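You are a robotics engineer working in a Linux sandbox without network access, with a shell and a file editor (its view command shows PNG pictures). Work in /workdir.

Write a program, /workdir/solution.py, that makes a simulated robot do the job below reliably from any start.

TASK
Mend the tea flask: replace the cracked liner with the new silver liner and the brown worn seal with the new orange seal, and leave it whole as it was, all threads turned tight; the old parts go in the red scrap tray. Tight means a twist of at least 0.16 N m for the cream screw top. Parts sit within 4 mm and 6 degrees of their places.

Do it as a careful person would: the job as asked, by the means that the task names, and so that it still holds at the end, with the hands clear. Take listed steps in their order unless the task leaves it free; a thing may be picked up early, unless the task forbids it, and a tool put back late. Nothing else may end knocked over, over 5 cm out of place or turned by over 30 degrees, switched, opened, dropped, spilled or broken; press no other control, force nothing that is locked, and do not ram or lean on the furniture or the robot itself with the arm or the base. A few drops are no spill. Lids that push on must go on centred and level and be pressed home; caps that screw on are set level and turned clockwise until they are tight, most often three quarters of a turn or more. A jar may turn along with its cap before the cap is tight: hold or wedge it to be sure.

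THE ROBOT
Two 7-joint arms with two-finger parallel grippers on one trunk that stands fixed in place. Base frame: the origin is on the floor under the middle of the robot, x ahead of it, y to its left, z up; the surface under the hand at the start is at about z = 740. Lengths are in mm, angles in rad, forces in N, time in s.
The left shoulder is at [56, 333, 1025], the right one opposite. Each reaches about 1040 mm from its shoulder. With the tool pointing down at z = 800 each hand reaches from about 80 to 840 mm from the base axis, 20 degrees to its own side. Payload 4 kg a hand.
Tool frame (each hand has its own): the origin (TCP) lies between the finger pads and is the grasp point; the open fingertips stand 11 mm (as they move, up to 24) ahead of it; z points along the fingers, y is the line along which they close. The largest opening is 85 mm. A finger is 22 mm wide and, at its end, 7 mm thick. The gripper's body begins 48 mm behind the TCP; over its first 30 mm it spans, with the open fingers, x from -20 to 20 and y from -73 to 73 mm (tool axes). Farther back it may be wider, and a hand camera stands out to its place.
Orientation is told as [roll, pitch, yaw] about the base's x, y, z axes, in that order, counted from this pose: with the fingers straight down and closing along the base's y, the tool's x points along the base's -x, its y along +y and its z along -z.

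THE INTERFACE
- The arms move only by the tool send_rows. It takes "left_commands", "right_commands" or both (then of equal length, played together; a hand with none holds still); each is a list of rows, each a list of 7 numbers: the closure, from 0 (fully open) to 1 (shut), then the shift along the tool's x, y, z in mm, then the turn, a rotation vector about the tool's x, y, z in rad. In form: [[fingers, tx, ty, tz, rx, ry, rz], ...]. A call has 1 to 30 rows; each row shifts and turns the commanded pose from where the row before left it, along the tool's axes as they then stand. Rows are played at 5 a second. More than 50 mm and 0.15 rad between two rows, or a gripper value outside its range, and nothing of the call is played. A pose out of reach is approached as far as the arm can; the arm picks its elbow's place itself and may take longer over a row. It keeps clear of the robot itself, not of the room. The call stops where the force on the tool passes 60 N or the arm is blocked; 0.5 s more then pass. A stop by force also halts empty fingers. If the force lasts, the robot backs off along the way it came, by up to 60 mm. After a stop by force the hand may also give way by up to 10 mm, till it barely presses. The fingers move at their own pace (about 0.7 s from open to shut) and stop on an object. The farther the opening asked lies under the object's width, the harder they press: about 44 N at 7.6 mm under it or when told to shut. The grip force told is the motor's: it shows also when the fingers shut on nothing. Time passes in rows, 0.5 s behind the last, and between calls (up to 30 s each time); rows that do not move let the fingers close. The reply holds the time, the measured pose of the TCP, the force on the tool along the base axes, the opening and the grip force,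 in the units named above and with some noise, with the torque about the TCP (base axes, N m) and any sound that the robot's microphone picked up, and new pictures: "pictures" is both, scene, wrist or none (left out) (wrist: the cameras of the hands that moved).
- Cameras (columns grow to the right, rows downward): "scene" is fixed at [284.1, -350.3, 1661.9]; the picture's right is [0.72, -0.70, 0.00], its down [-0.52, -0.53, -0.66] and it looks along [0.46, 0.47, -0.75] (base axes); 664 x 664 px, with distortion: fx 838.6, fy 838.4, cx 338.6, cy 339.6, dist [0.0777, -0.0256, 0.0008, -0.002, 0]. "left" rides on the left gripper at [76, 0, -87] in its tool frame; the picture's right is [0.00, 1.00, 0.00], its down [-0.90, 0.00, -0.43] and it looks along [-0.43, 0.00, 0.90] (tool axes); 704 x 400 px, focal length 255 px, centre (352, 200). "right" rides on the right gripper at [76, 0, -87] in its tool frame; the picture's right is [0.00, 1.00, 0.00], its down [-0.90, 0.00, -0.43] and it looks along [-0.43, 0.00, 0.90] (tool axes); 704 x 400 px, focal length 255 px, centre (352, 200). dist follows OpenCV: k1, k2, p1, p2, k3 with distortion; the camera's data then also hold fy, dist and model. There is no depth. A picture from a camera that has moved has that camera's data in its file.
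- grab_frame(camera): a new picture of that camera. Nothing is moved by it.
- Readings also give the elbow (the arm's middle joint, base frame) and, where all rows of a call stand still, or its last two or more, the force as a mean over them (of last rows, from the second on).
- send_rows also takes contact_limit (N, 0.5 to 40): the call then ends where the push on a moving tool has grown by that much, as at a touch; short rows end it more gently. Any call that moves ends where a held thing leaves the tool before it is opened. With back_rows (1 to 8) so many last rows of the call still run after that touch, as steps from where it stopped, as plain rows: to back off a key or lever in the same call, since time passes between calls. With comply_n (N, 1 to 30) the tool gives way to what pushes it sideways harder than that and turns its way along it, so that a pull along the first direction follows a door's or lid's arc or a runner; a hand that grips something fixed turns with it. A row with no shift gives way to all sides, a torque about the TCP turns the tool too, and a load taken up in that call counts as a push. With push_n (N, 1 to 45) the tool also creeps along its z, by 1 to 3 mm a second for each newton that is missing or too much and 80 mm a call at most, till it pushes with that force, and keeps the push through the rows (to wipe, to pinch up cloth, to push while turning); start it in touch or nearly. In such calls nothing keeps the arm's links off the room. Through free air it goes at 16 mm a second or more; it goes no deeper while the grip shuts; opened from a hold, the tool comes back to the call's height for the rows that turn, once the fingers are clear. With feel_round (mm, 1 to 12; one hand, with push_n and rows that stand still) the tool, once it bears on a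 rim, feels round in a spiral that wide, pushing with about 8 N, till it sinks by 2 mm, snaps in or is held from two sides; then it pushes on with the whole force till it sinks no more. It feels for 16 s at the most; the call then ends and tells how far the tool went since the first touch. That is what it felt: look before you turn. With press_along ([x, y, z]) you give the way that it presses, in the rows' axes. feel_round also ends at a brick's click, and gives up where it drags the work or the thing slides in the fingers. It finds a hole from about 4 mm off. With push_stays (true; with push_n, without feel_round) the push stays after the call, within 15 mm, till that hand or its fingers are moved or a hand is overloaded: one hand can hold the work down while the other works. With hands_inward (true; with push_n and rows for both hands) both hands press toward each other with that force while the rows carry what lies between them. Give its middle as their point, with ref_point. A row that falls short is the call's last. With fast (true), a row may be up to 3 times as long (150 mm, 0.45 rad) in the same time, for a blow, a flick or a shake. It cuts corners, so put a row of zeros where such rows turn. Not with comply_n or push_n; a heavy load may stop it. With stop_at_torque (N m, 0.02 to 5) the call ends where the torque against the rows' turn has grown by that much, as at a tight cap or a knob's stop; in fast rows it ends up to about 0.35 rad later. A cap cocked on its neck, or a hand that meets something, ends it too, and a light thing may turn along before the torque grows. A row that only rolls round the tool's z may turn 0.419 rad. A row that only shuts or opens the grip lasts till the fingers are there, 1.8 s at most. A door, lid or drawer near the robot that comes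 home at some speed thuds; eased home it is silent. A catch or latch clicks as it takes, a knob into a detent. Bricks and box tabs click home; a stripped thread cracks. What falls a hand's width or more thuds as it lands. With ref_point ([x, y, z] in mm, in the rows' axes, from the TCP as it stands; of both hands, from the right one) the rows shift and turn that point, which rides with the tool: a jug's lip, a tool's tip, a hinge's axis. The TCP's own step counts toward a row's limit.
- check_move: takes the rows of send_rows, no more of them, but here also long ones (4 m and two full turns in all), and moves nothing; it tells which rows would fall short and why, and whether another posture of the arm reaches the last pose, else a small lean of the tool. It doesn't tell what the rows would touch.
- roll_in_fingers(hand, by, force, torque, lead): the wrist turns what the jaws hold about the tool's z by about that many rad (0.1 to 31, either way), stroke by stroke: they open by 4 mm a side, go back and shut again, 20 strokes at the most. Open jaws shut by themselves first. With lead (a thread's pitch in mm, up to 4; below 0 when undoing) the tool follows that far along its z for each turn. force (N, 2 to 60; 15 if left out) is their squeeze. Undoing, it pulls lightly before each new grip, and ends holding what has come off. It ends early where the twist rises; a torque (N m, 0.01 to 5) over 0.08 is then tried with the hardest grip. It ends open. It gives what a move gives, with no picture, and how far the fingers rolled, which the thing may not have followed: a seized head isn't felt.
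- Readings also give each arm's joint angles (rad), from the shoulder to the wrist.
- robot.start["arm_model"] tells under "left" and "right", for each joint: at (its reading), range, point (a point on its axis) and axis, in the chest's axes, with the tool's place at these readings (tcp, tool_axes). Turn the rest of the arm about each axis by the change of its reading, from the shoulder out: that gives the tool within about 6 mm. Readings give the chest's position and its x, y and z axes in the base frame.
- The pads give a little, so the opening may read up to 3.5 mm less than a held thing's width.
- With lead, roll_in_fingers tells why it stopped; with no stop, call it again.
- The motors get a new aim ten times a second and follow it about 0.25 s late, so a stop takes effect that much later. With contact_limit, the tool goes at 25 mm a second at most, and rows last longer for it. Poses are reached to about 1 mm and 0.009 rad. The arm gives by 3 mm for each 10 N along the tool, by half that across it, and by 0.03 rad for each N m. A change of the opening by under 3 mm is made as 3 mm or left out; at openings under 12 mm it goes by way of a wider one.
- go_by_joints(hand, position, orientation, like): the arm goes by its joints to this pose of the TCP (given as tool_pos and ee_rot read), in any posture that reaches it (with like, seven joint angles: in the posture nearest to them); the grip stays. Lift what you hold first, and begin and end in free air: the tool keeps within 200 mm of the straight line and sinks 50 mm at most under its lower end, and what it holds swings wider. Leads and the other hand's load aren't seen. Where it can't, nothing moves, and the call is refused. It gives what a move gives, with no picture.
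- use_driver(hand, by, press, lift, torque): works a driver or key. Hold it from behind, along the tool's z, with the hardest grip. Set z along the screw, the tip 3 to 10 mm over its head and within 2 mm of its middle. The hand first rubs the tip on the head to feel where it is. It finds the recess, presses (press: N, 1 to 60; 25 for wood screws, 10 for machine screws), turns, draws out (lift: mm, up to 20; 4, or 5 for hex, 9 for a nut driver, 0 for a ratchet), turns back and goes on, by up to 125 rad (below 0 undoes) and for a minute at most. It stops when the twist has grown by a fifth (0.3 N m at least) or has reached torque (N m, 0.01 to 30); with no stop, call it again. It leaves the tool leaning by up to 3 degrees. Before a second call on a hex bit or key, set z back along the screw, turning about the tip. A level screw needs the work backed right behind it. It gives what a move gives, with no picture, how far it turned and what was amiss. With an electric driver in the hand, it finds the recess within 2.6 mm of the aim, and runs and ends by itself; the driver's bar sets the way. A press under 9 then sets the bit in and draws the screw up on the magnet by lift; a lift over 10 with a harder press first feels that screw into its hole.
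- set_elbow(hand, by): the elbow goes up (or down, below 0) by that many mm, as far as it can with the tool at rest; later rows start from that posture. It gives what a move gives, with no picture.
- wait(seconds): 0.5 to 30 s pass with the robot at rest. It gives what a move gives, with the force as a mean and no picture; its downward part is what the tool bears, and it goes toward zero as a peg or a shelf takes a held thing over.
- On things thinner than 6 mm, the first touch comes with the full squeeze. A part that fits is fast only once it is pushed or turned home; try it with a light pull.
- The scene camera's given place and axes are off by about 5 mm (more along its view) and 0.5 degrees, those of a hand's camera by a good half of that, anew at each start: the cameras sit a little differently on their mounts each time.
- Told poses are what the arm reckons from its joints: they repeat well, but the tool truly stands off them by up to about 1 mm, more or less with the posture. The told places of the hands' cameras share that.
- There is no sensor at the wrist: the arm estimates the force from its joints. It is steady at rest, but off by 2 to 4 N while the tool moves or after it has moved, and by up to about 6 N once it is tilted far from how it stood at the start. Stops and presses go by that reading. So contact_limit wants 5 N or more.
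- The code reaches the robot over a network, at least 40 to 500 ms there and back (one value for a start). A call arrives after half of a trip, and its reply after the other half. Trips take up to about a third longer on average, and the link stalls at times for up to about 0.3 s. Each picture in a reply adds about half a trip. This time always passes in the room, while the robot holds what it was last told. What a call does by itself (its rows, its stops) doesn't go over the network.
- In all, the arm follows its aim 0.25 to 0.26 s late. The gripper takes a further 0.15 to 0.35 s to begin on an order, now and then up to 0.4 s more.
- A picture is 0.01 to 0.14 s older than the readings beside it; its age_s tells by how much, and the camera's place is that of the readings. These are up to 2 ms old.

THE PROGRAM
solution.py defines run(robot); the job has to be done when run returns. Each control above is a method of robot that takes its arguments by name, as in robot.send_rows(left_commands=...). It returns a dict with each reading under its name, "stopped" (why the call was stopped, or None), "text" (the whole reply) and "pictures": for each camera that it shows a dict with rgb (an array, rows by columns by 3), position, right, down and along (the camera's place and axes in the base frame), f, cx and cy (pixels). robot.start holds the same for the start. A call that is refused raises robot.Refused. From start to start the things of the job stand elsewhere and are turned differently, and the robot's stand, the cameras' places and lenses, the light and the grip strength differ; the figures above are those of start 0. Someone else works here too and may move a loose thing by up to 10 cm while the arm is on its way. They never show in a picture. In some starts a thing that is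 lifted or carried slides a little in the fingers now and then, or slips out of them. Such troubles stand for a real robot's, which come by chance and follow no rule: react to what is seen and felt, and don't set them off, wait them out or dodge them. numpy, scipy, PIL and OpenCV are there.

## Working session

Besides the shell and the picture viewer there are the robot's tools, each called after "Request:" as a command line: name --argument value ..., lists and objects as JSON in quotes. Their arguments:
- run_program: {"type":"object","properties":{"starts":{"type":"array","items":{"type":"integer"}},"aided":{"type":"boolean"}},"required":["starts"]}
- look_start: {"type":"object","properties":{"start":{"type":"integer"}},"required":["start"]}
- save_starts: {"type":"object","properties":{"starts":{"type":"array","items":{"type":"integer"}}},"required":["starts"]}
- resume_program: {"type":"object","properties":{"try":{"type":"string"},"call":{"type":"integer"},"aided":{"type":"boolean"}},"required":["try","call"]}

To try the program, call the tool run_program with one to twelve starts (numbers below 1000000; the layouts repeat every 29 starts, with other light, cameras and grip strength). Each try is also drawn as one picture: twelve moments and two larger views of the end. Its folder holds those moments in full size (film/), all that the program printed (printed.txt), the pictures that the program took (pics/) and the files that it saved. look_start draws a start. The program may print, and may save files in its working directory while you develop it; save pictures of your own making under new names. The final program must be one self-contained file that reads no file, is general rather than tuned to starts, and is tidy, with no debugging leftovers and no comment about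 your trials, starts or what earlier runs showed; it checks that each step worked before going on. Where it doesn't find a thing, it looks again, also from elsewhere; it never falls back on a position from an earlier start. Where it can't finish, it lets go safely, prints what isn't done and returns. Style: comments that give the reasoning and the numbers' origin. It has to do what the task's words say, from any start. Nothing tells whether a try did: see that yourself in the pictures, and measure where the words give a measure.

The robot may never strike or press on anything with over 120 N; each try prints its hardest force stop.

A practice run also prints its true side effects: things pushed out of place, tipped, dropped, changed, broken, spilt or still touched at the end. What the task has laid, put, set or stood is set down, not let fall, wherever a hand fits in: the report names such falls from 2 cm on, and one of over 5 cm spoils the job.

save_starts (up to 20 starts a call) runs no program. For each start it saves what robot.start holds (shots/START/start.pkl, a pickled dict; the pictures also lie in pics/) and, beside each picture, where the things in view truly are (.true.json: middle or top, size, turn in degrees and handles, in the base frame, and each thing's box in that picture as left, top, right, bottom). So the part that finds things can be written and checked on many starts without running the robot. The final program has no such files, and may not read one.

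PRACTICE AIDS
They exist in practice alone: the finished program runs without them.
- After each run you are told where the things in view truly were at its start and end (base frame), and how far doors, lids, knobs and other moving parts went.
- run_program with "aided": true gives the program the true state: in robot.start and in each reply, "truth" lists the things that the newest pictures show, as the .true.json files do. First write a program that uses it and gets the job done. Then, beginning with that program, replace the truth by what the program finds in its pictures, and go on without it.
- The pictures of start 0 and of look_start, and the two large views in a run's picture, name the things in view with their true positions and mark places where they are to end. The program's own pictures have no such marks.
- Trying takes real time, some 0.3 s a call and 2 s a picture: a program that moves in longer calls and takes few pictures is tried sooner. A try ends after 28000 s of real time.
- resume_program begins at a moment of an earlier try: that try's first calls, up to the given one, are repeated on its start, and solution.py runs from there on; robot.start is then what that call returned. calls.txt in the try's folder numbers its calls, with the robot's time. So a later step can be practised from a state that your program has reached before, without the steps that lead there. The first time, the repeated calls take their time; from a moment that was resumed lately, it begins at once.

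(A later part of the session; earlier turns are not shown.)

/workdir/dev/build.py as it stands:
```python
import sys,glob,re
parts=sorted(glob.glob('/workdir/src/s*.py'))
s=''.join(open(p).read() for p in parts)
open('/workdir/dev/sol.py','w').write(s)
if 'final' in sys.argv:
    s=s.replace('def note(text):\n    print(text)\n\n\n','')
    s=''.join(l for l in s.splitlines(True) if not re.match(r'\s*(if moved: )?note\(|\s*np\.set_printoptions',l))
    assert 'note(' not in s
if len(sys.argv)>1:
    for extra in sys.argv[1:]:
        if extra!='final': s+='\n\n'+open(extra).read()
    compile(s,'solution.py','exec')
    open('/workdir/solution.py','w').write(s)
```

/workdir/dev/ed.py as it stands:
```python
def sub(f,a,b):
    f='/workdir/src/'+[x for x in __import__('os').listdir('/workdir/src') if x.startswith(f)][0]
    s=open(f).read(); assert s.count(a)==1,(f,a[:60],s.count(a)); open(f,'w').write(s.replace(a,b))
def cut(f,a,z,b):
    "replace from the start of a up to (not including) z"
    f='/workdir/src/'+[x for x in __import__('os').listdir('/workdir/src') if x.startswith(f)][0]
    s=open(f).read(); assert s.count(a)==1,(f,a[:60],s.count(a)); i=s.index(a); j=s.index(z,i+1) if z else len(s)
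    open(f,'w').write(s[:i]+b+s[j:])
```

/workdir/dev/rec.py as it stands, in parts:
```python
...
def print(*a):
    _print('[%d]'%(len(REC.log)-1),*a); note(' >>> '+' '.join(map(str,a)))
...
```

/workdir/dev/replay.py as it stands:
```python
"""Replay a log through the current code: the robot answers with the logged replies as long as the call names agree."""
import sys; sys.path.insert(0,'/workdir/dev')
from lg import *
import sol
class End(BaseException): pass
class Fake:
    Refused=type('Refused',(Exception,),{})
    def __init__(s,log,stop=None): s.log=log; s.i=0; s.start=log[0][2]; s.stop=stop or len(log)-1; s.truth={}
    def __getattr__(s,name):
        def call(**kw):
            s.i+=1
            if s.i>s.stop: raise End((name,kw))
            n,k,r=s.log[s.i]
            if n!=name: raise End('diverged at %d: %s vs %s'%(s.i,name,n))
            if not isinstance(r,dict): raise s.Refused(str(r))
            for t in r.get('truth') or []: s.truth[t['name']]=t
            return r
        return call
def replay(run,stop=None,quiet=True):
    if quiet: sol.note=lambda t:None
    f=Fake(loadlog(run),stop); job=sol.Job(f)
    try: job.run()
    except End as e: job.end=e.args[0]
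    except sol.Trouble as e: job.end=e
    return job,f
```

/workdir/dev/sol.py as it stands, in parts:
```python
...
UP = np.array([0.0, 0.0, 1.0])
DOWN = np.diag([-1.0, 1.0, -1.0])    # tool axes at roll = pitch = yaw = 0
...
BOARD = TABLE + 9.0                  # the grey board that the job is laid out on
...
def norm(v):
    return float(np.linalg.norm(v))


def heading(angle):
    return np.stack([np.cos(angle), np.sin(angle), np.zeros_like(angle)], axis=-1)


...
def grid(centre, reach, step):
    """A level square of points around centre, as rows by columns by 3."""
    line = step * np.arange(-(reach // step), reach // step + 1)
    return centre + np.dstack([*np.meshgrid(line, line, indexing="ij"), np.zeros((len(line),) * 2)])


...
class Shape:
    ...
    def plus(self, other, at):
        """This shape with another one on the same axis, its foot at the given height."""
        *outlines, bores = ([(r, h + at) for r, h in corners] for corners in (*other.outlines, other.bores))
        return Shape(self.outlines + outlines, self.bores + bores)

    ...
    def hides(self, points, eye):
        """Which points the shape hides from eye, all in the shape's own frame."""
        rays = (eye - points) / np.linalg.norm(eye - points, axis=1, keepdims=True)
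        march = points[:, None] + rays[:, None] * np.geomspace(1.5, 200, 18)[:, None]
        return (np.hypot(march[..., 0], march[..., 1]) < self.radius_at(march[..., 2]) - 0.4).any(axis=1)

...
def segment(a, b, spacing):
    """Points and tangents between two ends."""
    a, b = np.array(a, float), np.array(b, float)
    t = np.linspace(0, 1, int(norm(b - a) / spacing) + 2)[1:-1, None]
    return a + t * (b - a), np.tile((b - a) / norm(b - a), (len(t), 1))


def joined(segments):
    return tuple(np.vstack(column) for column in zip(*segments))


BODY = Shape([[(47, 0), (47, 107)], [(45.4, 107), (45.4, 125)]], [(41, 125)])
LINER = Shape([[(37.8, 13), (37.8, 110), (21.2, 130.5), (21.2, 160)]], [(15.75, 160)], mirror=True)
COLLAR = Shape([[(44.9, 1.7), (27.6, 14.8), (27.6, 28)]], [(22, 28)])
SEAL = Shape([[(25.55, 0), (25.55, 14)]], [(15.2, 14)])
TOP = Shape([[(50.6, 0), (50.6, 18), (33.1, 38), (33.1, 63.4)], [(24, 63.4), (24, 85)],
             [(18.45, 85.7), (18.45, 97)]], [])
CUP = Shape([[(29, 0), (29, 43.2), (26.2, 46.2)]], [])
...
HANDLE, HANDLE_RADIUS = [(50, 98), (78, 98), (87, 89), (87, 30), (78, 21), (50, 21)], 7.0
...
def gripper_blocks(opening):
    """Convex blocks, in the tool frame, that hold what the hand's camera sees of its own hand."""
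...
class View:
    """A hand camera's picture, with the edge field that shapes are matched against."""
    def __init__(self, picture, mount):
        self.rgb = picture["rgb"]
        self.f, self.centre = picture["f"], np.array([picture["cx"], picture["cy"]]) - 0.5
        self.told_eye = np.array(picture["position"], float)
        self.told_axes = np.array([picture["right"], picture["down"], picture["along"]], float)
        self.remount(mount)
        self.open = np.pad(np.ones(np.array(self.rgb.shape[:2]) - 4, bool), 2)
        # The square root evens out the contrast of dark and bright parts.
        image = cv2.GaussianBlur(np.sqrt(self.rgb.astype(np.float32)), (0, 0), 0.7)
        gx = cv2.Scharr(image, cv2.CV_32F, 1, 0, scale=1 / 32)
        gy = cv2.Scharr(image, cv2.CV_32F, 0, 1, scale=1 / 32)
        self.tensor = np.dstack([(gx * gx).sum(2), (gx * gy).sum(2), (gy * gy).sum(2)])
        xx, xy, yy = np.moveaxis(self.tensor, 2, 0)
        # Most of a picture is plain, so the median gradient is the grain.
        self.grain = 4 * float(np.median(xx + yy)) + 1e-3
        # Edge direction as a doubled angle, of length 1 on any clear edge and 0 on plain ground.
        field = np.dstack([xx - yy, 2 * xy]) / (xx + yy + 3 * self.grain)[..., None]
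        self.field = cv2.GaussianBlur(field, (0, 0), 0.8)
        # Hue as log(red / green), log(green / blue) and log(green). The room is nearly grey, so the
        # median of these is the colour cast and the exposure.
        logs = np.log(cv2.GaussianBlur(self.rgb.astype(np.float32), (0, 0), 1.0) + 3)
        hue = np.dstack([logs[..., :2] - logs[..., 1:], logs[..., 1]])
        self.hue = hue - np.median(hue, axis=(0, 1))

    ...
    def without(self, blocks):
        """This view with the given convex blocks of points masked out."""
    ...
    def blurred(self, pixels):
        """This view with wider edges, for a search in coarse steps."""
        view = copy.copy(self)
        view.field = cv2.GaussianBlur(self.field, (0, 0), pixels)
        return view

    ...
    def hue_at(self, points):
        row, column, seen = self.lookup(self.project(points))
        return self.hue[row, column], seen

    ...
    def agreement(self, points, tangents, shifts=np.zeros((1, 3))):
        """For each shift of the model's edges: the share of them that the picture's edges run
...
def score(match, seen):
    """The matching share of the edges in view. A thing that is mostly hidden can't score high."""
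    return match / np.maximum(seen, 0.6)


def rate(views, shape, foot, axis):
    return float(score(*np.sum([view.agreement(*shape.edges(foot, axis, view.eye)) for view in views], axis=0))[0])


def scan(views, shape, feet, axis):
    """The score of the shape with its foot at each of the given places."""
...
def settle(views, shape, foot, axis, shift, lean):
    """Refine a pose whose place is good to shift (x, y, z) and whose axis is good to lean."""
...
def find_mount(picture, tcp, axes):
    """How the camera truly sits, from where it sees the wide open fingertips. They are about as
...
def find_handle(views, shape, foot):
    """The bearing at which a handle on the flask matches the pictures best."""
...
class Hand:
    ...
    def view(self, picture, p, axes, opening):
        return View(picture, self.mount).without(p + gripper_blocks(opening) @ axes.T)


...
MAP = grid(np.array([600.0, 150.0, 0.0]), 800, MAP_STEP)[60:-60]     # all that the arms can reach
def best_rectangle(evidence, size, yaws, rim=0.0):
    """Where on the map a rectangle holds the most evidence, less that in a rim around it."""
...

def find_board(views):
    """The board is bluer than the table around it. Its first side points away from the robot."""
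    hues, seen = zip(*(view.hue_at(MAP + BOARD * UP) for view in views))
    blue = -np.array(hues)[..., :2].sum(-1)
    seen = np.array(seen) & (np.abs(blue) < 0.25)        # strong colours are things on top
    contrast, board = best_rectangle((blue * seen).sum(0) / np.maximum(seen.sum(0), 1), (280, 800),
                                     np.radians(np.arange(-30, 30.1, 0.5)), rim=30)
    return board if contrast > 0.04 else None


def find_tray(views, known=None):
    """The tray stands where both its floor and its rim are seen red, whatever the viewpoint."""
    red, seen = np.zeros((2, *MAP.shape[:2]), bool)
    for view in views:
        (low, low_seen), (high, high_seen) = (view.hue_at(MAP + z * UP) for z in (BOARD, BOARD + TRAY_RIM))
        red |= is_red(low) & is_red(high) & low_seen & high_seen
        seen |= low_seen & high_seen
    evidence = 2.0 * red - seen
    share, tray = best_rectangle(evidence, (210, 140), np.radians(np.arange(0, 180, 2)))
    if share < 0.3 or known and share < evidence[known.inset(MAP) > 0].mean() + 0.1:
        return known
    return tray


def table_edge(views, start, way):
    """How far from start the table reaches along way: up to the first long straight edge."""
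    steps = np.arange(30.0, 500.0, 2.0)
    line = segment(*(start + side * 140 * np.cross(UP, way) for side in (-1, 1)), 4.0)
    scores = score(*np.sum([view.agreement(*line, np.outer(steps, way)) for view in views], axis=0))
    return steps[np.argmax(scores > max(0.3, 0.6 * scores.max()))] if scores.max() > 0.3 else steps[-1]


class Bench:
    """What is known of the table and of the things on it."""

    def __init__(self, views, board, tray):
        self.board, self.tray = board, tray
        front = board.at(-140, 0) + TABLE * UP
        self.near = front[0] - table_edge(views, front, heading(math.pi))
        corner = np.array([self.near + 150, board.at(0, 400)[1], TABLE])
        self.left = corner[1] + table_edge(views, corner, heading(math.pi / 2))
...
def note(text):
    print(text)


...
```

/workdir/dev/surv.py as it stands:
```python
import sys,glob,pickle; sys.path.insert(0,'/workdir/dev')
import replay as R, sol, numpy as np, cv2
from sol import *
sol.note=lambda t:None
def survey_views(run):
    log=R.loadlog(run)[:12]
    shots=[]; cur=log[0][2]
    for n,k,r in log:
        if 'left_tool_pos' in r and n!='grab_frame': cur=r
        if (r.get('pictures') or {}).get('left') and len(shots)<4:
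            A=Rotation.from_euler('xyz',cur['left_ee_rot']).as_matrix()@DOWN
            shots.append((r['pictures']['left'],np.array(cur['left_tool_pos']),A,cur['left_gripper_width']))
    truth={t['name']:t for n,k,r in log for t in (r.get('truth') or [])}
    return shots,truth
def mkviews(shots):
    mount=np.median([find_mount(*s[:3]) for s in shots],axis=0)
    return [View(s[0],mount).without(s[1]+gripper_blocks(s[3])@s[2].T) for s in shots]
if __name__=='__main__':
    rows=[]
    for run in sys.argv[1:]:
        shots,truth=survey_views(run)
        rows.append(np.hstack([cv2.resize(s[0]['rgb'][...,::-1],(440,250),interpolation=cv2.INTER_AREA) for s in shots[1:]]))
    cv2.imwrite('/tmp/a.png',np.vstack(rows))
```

View /tmp/a.png

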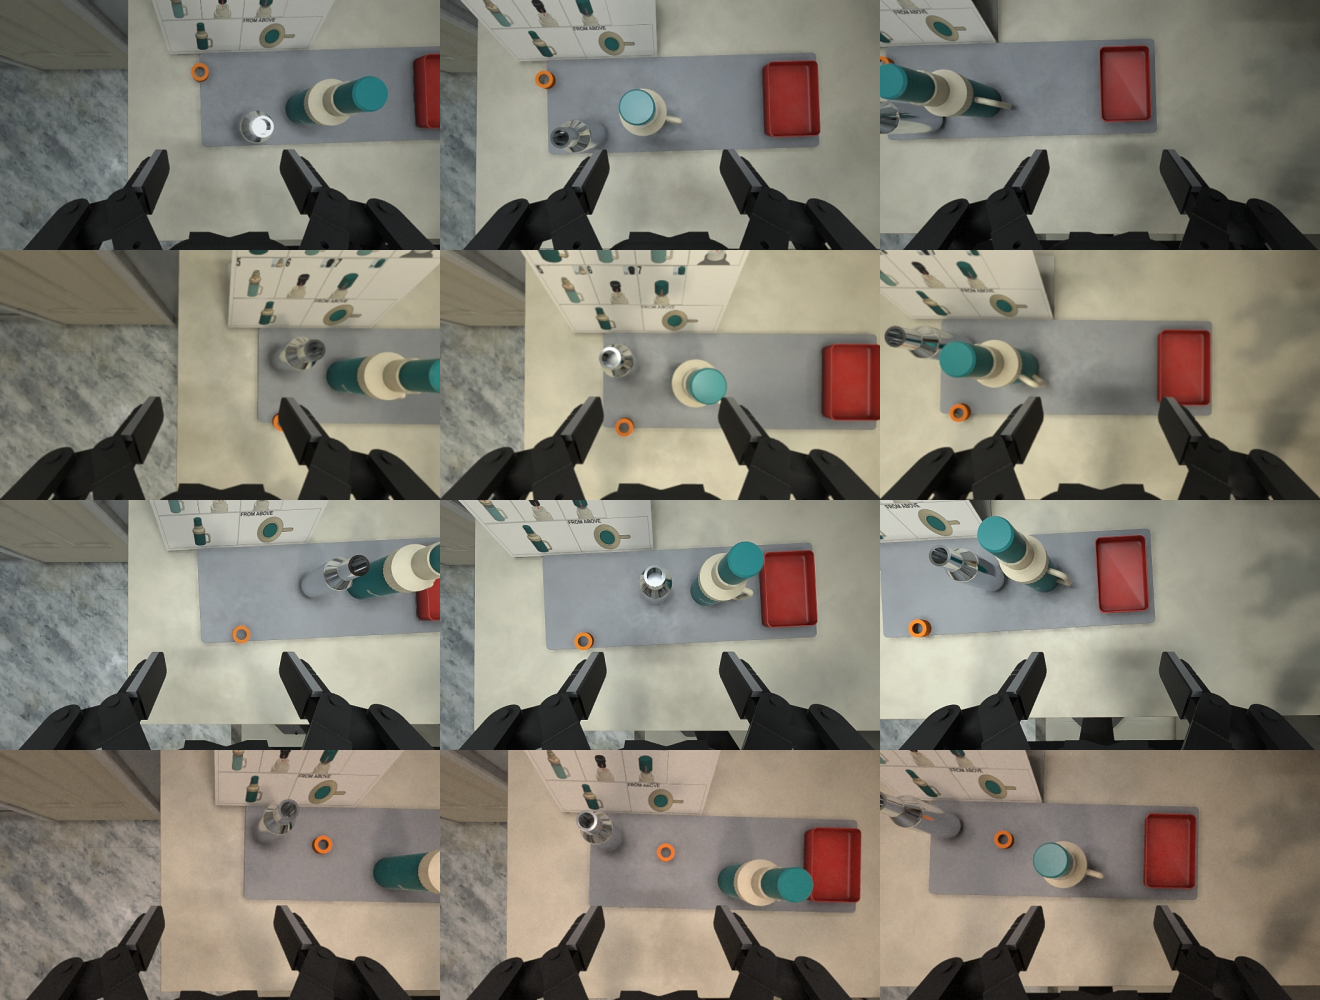

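```bash
cd /workdir; cat > dev/mksurv.py <<'E'
# collect the survey shots of every run that has them
import sys,glob,pickle,json,os; sys.path.insert(0,'/workdir/dev')
from surv import *
out={}
for d in sorted(glob.glob('/workdir/runs/0[34]*/log.pkl')):
    run=d.split('/')[-2]
    log=pickle.load(open(d,'rb'))
    if len(log)<100 or log[2][0]!='go_by_joints': continue
    alltruth={}
    for n,k,r in log:
        for t in (r.get('truth') or []) if isinstance(r,dict) else []: alltruth.setdefault(t['name'],t)
    shots=[]; cur=log[0][2]
    for n,k,r in log[:12]:
        if 'left_tool_pos' in r and n!='grab_frame': cur=r
        if (r.get('pictures') or {}).get('left') and len(shots)<4:
            A=Rotation.from_euler('xyz',cur['left_ee_rot']).as_matrix()@DOWN
            shots.append((r['pictures']['left'],np.array(cur['left_tool_pos']),A,cur['left_gripper_width']))
    dec=[(dict(s[0],rgb=cv2.imdecode(s[0]['rgb'],1)),*s[1:]) for s in shots]
    mount=np.median([find_mount(*s[:3]) for s in dec],axis=0)
    out[run.split('start')[-1]]=(run,shots,mount,alltruth)
pickle.dump(out,open('/workdir/dev/surveys.pkl','wb')); print(len(out),list(out))
E
timeout 550 python3 dev/mksurv.py; cat >> dev/surv.py <<'E'
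def load(entry):
    run,shots,mount,truth=entry
    return [View(dict(s[0],rgb=cv2.imdecode(s[0]['rgb'],1)),mount).without(s[1]+gripper_blocks(s[3])@s[2].T) for s in shots]
E
python3 - <<'E'
import sys; sys.path.insert(0,'/workdir/dev')
from surv import *
S=pickle.load(open('/workdir/dev/surveys.pkl','rb')); tiles=[]
for k,e in S.items():
    views=load(e); t=e[3].get('grey painted board')
    b=find_board(views)
    if b is None: print(k,'none'); continue
    err=b.centre[:2]-t['centre'][:2]
    if np.abs(err).max()>6: print(k,e[0],err,t['size'])
    if np.abs(err).max()>12 or k=='116':
        hues, seen = zip(*(view.hue_at(MAP + BOARD * UP) for view in views))
        blue = -np.array(hues)[..., :2].sum(-1); seen = np.array(seen) & (np.abs(blue) < 0.25)
        ev=(blue * seen).sum(0) / np.maximum(seen.sum(0), 1)
        tiles.append(np.clip(128+ev[::-1,::-1]*500,0,255).astype(np.uint8))
cv2.imwrite('/tmp/a.png',cv2.resize(np.vstack([np.hstack(tiles[i:i+2]+[0*tiles[0]]*(i+2>len(tiles))) for i in range(0,len(tiles),2)]),None,fx=2,fy=2))
E
```

```text
65 ['0', '3', '4', '11', '5', '7', '8', '9', '1', '14', '10', '12', '13', '15', '2', '6', '16', '17', '18', '19', '20', '21', '22', '23', '24', '25', '26', '27', '28', '29', '33', '34', '37', '40', '38', '41', '42', '43', '44', '45', '46', '47', '48', '49', '50', '51', '32', '36', '52', '53', '54', '55', '56', '57', '61', '65', '67', '90', '94', '96', '108', '113', '114', '116', '117']
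28 038_start28 [  9. 160.] [800.0, 280.0, 9.0]
40 038_start40 [-2.  7.] [800.0, 280.0, 9.0]
48 040_start48 [ -8. 161.] [800.0, 280.0, 9.0]
50 040_start50 [0. 9.] [800.0, 280.0, 9.0]
117 047_start117 [ 0. 13.] [800.0, 280.0, 9.0]
```

View /tmp/a.png

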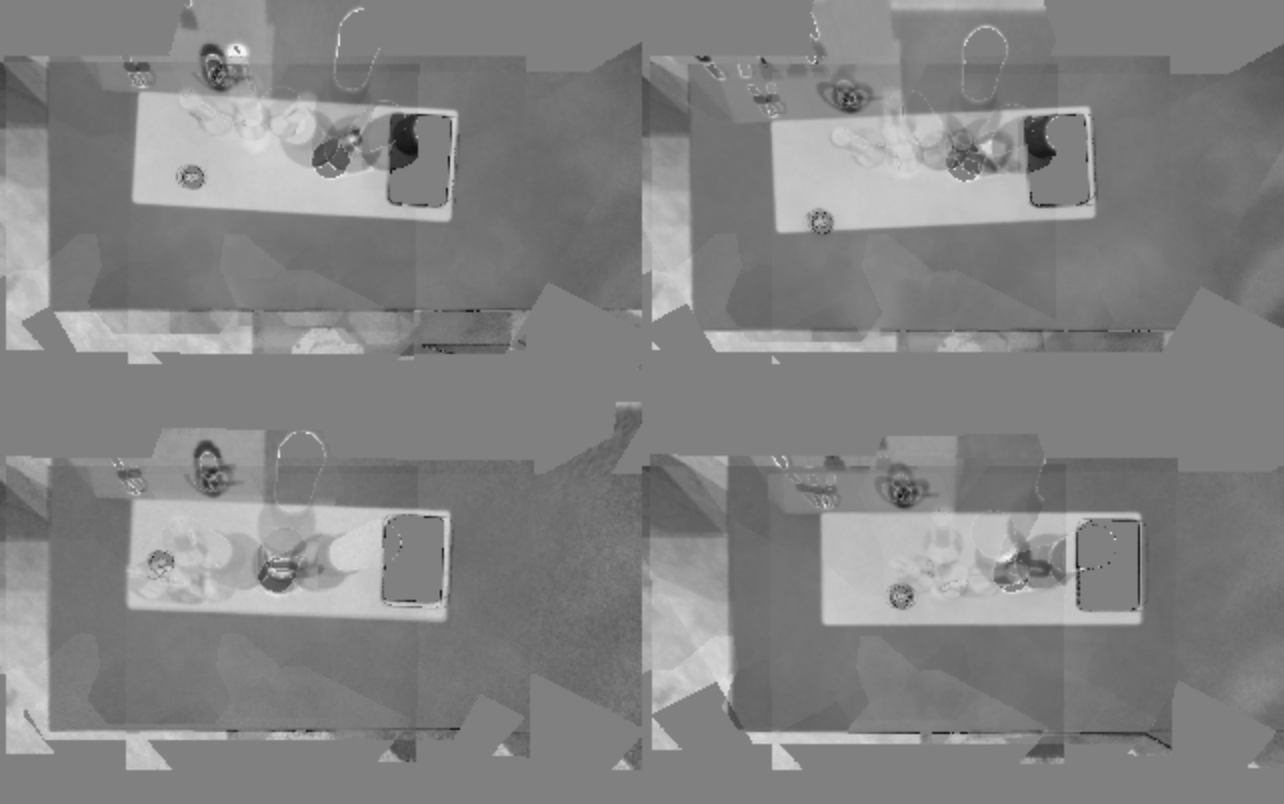

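```bash
cd /workdir; python3 - <<'E'
import sys; sys.path.insert(0,'/workdir/dev')
from ed import *
cut('s4','def find_board(views):','def find_tray','''def find_board(views):
    """The board is bluer than the table around it, by 0.1 and more. Its first side points away
    from the robot."""
    hues, seen = zip(*(view.hue_at(MAP + BOARD * UP) for view in views))
    blue = -np.array(hues)[..., :2].sum(-1)
    seen = np.array(seen) & (np.abs(blue) < 0.25)        # strong colours are things on top
    # Ground that no view shows counts as half board.
    evidence = ((np.clip(blue / 0.1, 0, 1) * seen).sum(0) + 0.05) / (seen.sum(0) + 0.1)
    contrast, board = best_rectangle(evidence, (280, 800), np.radians(np.arange(-30, 30.1, 0.5)), rim=30)
    note(f"   board {contrast:.2f}")
    return board if contrast > 0.3 else None


''')
cut('s4','def table_edge(views, start, way):','class Bench','''def table_edge(views, start, way):
    """How far from start the table is seen to reach along way: up to the first long straight
    edge, or to the end of the pictures."""
    steps = np.arange(30.0, 500.0, 2.0)
    line = segment(*(start + side * 140 * np.cross(UP, way) for side in (-1, 1)), 4.0)
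    match, seen = np.sum([view.agreement(*line, np.outer(steps, way)) for view in views], axis=0)
    scores = score(match, seen)
    ends = (scores > max(0.3, 0.6 * scores.max())) | (seen < 0.3) | (steps == steps[-1])
    return steps[ends.argmax()]


''')
E
python3 dev/build.py; cat > dev/evalsurv.py <<'E'
import sys; sys.path.insert(0,'/workdir/dev')
from surv import *
import surv
S=pickle.load(open('/workdir/dev/surveys.pkl','rb'))
con=[]; sol.note=lambda t:con.append(float(t.split()[-1]))
E=[]
for k,e in sorted(S.items(),key=lambda x:(int(x[0])%29,int(x[0]))):
    views=load(e); t=e[3].get('grey painted board')
    b=find_board(views); tr=find_tray(views)
    err=np.r_[b.centre[:2]-t['centre'][:2],np.degrees(b.yaw)-t['yaw']-90]; E.append(err)
    B=Bench(views,b,tr)
    print('%s:%s(%.0f %.0f)'%(int(k)%29,k,B.near,B.left),'' if np.abs(err).max()<6 else 'ERR %s'%err,end=' ')
print(); print(np.abs(E).max(0),np.mean(E,0),min(con),max(con))
E
timeout 550 python3 dev/evalsurv.py
python3 - <<'E'
import sys; sys.path.insert(0,'/workdir/dev')
from surv import *
S=pickle.load(open('/workdir/dev/surveys.pkl','rb'))
shape=BODY.plus(TOP,112).plus(CUP,175)
for k in ('108','50','21'):
    e=S[k]; views=load(e); fl=e[3]['teal tea flask']; foot=np.r_[e[3]['teal flask cup']['centre'][:2],749.]
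    print(k,fl['yaw'],np.degrees(find_handle(views,shape,foot)),[round(np.degrees(find_handle([v],shape,foot))) for v in views])
    for v in views:
        out=[]
        for d in range(-8,18,2):
            angle=np.radians(fl['yaw']+d)
            corners = [r * heading(angle) + h * UP for r, h in HANDLE]
            middle, tangents = joined(segment(a, b, 3.0) for a, b in zip(corners, corners[1:]))
            aside = np.cross(tangents, foot + middle - v.eye); aside *= 7 / (np.linalg.norm(aside, axis=1, keepdims=True) + 1e-9)
            points = np.vstack([middle + aside, middle - aside]); shown = ~shape.hides(points, v.eye - foot)
            m,s=shown.mean() * np.array(v.agreement(foot + points[shown], np.vstack([tangents] * 2)[shown])); out.append(m[0])
        print('   ',np.round(out,2),round(s[0],2))
E
```

```text
0:0(278 838)  0:29(277 837)  0:116(284 836)  1:1(281 737)  1:117(277 735)  2:2(230 884)  3:3(177 685)  3:32(231 683)  3:61(213 687)  3:90(178 687)  4:4(232 737)  4:33(230 738)  5:5(276 735)  5:34(280 737)  6:6(229 736)  7:7(329 786)  7:36(329 786)  7:65(327 786)  7:94(329 786)  8:8(227 834)  8:37(229 838)  9:9(226 884)  9:38(236 886)  9:67(230 884)  9:96(229 884)  10:10(230 790)  11:11(277 686)  11:40(278 687)  12:12(227 736)  12:41(231 736)  13:13(278 835)  13:42(280 831)  14:14(328 736)  14:43(329 734)  15:15(233 786)  15:44(228 785)  16:16(279 834)  16:45(279 836)  17:17(227 837)  17:46(231 835)  18:18(232 787)  18:47(239 782) ERR [ 1.  -6.  -0.5] 19:19(274 833)  19:48(278 837)  20:20(231 836)  20:49(256 836)  21:21(229 735)  21:50(227 737)  21:108(231 735)  22:22(328 788)  22:51(332 786)  23:23(180 686)  23:52(219 686)  24:24(281 789)  24:53(279 785)  25:25(277 785)  25:54(279 785)  26:26(225 835)  26:55(231 836)  26:113(246 836)  27:27(275 885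)  27:56(280 882)  27:114(279 885)  28:28(328 836)  28:57(330 835)  
[5.  6.  0.5] [-0.74  0.12  0.01] 0.61 0.71
108 -106.0 -98.0 [-102, -176, -148, -96]
    [0.25 0.22 0.16 0.13 0.23 0.35 0.42 0.39 0.29 0.17 0.06 0.03 0.04] 0.97
    [0. 0. 0. 0. 0. 0. 0. 0. 0. 0. 0. 0. 0.] 0.0
    [0. 0. 0. 0. 0. 0. 0. 0. 0. 0. 0. 0. 0.] 0.0
    [-0.02 -0.12  0.07  0.25  0.23 -0.08 -0.22 -0.02  0.2   0.3   0.24  0.08 -0.02] 1.0
50 -106.0 -106.0 [-106, -170, -146, -108]
    [ 0.12  0.09  0.2   0.41  0.53  0.43  0.25  0.1   0.01 -0.01 -0.01 -0.01 -0.09] 0.84
    [0. 0. 0. 0. 0. 0. 0. 0. 0. 0. 0. 0. 0.] 0.0
    [0.05 0.   0.   0.   0.   0.   0.   0.   0.   0.   0.   0.   0.  ] 0.0
    [ 0.21  0.04  0.06  0.53  0.49  0.17 -0.19 -0.19  0.01  0.16  0.19  0.13  0.05] 1.0
21 -106.0 -106.0 [-104, -170, -146, -106]
    [ 0.25  0.18  0.24  0.41  0.51  0.53  0.45  0.3   0.17  0.08  0.06  0.03 -0.01] 0.98
    [0. 0. 0. 0. 0. 0. 0. 0. 0. 0. 0. 0. 0.] 0.0
    [0. 0. 0. 0. 0. 0. 0. 0. 0. 0. 0. 0. 0.] 0.0
    [ 0.13  0.1   0.09  0.35  0.49  0.28 -0.01 -0.15 -0.01  0.16  0.2   0.17  0.06] 1.0
```

```bash
cd /workdir; cat > dev/evalhandle.py <<'E'
import sys; sys.path.insert(0,'/workdir/dev')
from surv import *
S=pickle.load(open('/workdir/dev/surveys.pkl','rb'))
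shape=BODY.plus(TOP,112).plus(CUP,175)
res={}
for k,e in S.items():
    views=load(e); fl=e[3]['teal tea flask']; foot=np.r_[e[3]['teal flask cup']['centre'][:2],749.]
    foot,_=settle(views,shape,foot,UP,(4,4,0.3),0.003)
    ds=np.arange(-30,31,2)
    for blur in (0,0.8):
        vs=[v.blurred(blur) if blur else v for v in views]; C=[]
        for d in ds:
            angle=np.radians(fl['yaw']+d); sums=np.zeros((2,2))
            corners = [r * heading(angle) + h * UP for r, h in HANDLE]
            middle, tangents = joined(segment(a, b, 3.0) for a, b in zip(corners, corners[1:]))
            for v in vs:
                aside = np.cross(tangents, foot + middle - v.eye); aside *= 7 / (np.linalg.norm(aside, axis=1, keepdims=True) + 1e-9)
                for i,s in enumerate((1,-1)):
                    points = middle + s*aside; shown = ~shape.hides(points, v.eye - foot)
                    sums[i]+=shown.mean() * np.array(v.agreement(foot + points[shown], tangents[shown]))[:,0]
            C.append(score(*sums.T))
        C=np.array(C)
        for name,c in (('sum',C.mean(1)),('min',C.min(1))):
            res.setdefault((blur,name),[]).append((ds[c.argmax()],c[abs(ds)<=4].max()-c[abs(ds)>=8].max()))
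for k,v in res.items():
    v=np.array(v); print(k,'max err',np.abs(v[:,0]).max(),'margins',np.round(np.sort(v[:,1])[[0,1,2,5,32]],2))
E
timeout 570 python3 dev/evalhandle.py
```

```text
(0, 'sum') max err 10.0 margins [-0.05  0.07  0.08  0.1   0.21]
(0, 'min') max err 10.0 margins [-0.04 -0.02  0.06  0.09  0.19]
(0.8, 'sum') max err 10.0 margins [-0.02  0.05  0.07  0.09  0.19]
(0.8, 'min') max err 10.0 margins [-0.02 -0.02  0.04  0.07  0.17]
```

```bash
cd /workdir; cat > dev/frompics.py <<'E'
import sys,json,glob; sys.path.insert(0,'/workdir/dev')
import sol, numpy as np, cv2
from sol import *
np.set_printoptions(precision=2,suppress=True)
def shot(run,n):
    p='/workdir/runs/%s/pics/%03d_left'%(run,n); j=json.load(open(p+'.json')); j['rgb']=cv2.imread(p+'.png')[...,::-1].copy()
    return j
def tool(j,rel):
    C=np.array([j['right'],j['down'],j['along']]).T
    A=C@rel[0].T
    return np.array(j['position'])-A@rel[1],A
if __name__=='__main__':
    import pickle
    e=pickle.load(open('/workdir/dev/surveys.pkl','rb'))['116']; j,p,A,_=e[1][1]; mount=e[2]
    rel=(A.T@np.array([j['right'],j['down'],j['along']]).T, A.T@(np.array(j['position'])-p))
    for n,opening,parts in ((184,54,()),(193,80,()),(204,14,()),(213,24,(SEAL,)),(220,85,(SEAL,)),(240,85,(SEAL,))):
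        j=shot('046_start116',n); p,A=tool(j,rel)
        v=View(j,mount).without(p+gripper_blocks(opening)@A.T)
        shape=BODY.plus(LINER,6)
        if n>184: shape=shape.plus(COLLAR,125)
        if parts: shape=shape.plus(SEAL,156)
        feet=grid(np.array([470.,110,740]),60,2).reshape(-1,3)
        foot,_=settle([v],shape,feet[scan([v],shape,feet,UP).argmax()],UP,(4,4,0.3),0.003)
        line='%d flask %s %.2f'%(n,foot,rate([v],shape,foot,UP))
        if parts:
            s,a=settle([v],SEAL,foot+157*UP,UP,(2,2,2),0.05); line+=' seal off %s lean %.1f q %.2f'%(s-foot-156*UP,np.degrees(np.arccos(a[2])),rate([v],SEAL,s,a))
        else:
            rim=replace(LINER,above=150.); feet=grid(foot+6*UP,8,1).reshape(-1,3)
            m=settle([v],rim,feet[scan([v],rim,feet,UP).argmax()],UP,(2,2,0.3),0.001)[0]; line+=' mouth %s'%(m-foot)
        print(line,'tcp',p)
E
python3 dev/frompics.py; sed -n 176,212p runs/046_start116/calls.txt | awk '{printf "%s %s %s; ",$1,$2,substr($4,1,4)}'; echo; cat runs/04[0-7]*/notes.txt | awk '/== /{s=$0} /pressed/{p=$0} / off /{if(s~/fit the new/ && p){print p, $0; p=""}}' | sed 's/\[[0-9]* [0-9]*s\]//g' | tail -45
```

```text
184 flask [479.91 120.   740.25] 0.52 mouth [1.9  0.12 6.12] tcp [412.55 153.77 943.1 ]
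193 flask [479.56 120.19 740.6 ] 0.51 mouth [ 2.11 -0.36  6.2 ] tcp [481.52 120.08 941.49]
204 flask [481.05 120.42 740.2 ] 0.74 mouth [ 0.71 -0.23  6.11] tcp [421.34 128.01 960.53]
213 flask [478.9  120.28 739.99] 0.56 seal off [ 2.49  0.06 -0.26] lean 1.7 q 0.83 tcp [474.62 103.08 969.64]
220 flask [478.86 120.24 740.2 ] 0.59 seal off [ 3.42 -0.36  1.28] lean 0.3 q 0.87 tcp [482.56 118.71 973.78]
240 flask [479.66 117.71 740.29] 0.54 seal off [1.89 2.18 1.21] lean 0.1 q 0.85 tcp [481.54 120.48 973.47]
176 398.2 send; 177 398.4 grab; 178 399.9 send; 179 402.4 send; 180 403.6 send; 181 404.9 send; 182 405.9 send; 183 407.5 send; 184 407.6 grab; 185 408.9 send; 186 410.3 send; 187 412.3 send; 188 413.6 send; 189 414.8 send; 190 416.4 send; 191 416.5 grab; 192 418.5 send; 193 421.7 send; 194 423.2 send; 195 424.6 send; 196 426.1 send; 197 427.3 send; 198 431.3 send; 199 432.9 send; 200 434.3 send; 201 435.7 send; 202 436.9 send; 203 438.5 send; 204 439.9 send; 205 441.8 send; 206 443.1 send; 207 444.3 send; 208 445.9 send; 209 446.0 grab; 210 450.2 send; 211 450.3 grab; 212 451.8 send; 
   pressed [ 0.9 -1.2  1.4]    off [2.  0.1 2.2] lean 0.9
   pressed [ 0.8 -0.9  0. ]    off [ 1.9 -0.6  1.1] lean 0.9
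   pressed [ 0.7 -1.6 -0.1]    off [-0.3 -0.1  1. ] lean 0.8
   pressed [ 0.8 -0.8  0.4]    off [ 1.3 -0.6  1.4] lean 1.0
   pressed [ 1.2 -0.9  0.1]    off [ 0.6 -2.   0.9] lean 0.9
   pressed [ 0.6 -1.2 -0. ]    off [1.7 0.5 1.3] lean 0.5
   pressed [ 0.8 -0.8  0.1]    off [ 0.9 -1.8  1.1] lean 0.6
   pressed [ 0.7 -1.2  0.7]    off [ 1.7 -0.8  1.7] lean 0.9
   pressed [ 1.4 -1.3 -0.2]    off [ 1.9 -1.2  1.4] lean 0.5
   pressed [ 1.5 -1.3 -0. ]    off [ 0.4 -1.2  0.5] lean 0.7
   pressed [ 0.7 -0.9 -0.4]    off [ 1.3 -1.1  1.1] lean 0.8
   pressed [ 1.3 -1.   0.5]    off [1.3 0.1 1.4] lean 2.0
   pressed [ 0.6 -1.  -0.4]    off [ 2.  -0.9  0.7] lean 0.6
   pressed [ 0.9 -0.9 -0.1]    off [0.1 0.3 0.2] lean 0.4
   pressed [ 0.9 -0.9  0.1]    off [ 2.  -0.4  1.1] lean 1.5
   pressed [ 0.6 -0.9  0.3]    off [ 1.9 -1.1  1.1] lean 0.9
   pressed [ 1.6 -1.2  0.8]    off [-1.3  0.4  0.5] lean 1.1
   pressed [ 0.1 -0.2  0.9]    off [ 2.8 -1.8  2. ] lean 0.2
   pressed [ 0.6 -1.5  0.8]    off [ 1.5 -0.6  1.5] lean 1.1
   pressed [ 0.5 -0.6  0.8]    off [2.  0.5 1.6] lean 1.5
   pressed [ 0.3 -0.5 -0.1]    off [-0.4 -0.   0.8] lean 0.7
   pressed [ 1.6 -0.2  0.1]    off [ 1.3 -0.3  1.2] lean 0.4
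   pressed [ 1.2 -1.   1.4]    off [ 1.3 -0.2  1.9] lean 1.4
   pressed [ 0.5 -0.2 -0.3]    off [ 1.1 -0.5  1. ] lean 0.4
   pressed [-0.   0.1  0.5]    off [ 1.8 -1.3  1.4] lean 0.9
   pressed [ 0.3 -0.3 -0.1]    off [-1.   0.6  1.4] lean 0.9
   pressed [ 1.5 -0.2  0.5]    off [ 0.3 -1.7  1.6] lean 0.8
   pressed [ 0.1 -0.7  0.1]    off [-0.3 -2.8  1.4] lean 0.4
   pressed [ 0.7 -0.1  0.3]    off [ 0.8 -0.6  0.7] lean 1.2
   pressed [ 1.1 -0.9 -0.4]    off [0.4 0.2 0.8] lean 0.6
   pressed [ 0.4 -1.2  0.3]    off [ 1.4 -0.4  1.5] lean 1.1
   pressed [ 1.8 -0.4 -0.1]    off [ 0.5 -0.8  0.9] lean 0.6
   pressed [ 1.4 -0.7  0.2]    off [ 0.1 -0.8  0.7] lean 0.3
   pressed [ 1.6 -0.2  0.3]    off [ 0.2 -1.4  1.5] lean 0.3
   pressed [0.9 0.1 0.2]    off [-0.1 -0.9  0.8] lean 0.7
```

```bash
cd /workdir; ls; ls dev src; wc -l solution.py src/*; diff -q solution.py dev/final_v1.py
```

```text
dev
pics
runs
shots
solution.py
src
start0
dev:
__pycache__
a_tmp.py
base.py
benches.pkl
benches.py
build.py
cal0.py
cal1.py
ed.py
evalhandle.py
evalsurv.py
final_v1.py
frompics.py
handles.py
holdrep.py
holdtest.py
kin.py
layouts.py
lg.py
lint.py
mkhold.py
mksurv.py
mont.py
mount0.npy
moved.py
ortho.py
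ov.py
p.sh
rec.py
replay.py
restore.py
sealstat.py
shapes.py
sheet.py
side.py
slides.py
slips.py
sol.py
state.pkl
state.py
surv.py
surveys.pkl
t_a.py
t_cling.py
t_seal.py
t_short.py
t_survey.py
t_twist.py
topyaw.py
tr.py
tt.py
twist.py
verify.py
zbias.py

src:
s1_head.py
s2_vision.py
s3_hand.py
s4_world.py
s5_skills.py
s6_job.py
  1721 solution.py
   104 src/s1_head.py
   318 src/s2_vision.py
   269 src/s3_hand.py
   272 src/s4_world.py
   432 src/s5_skills.py
   354 src/s6_job.py
  3470 total
```

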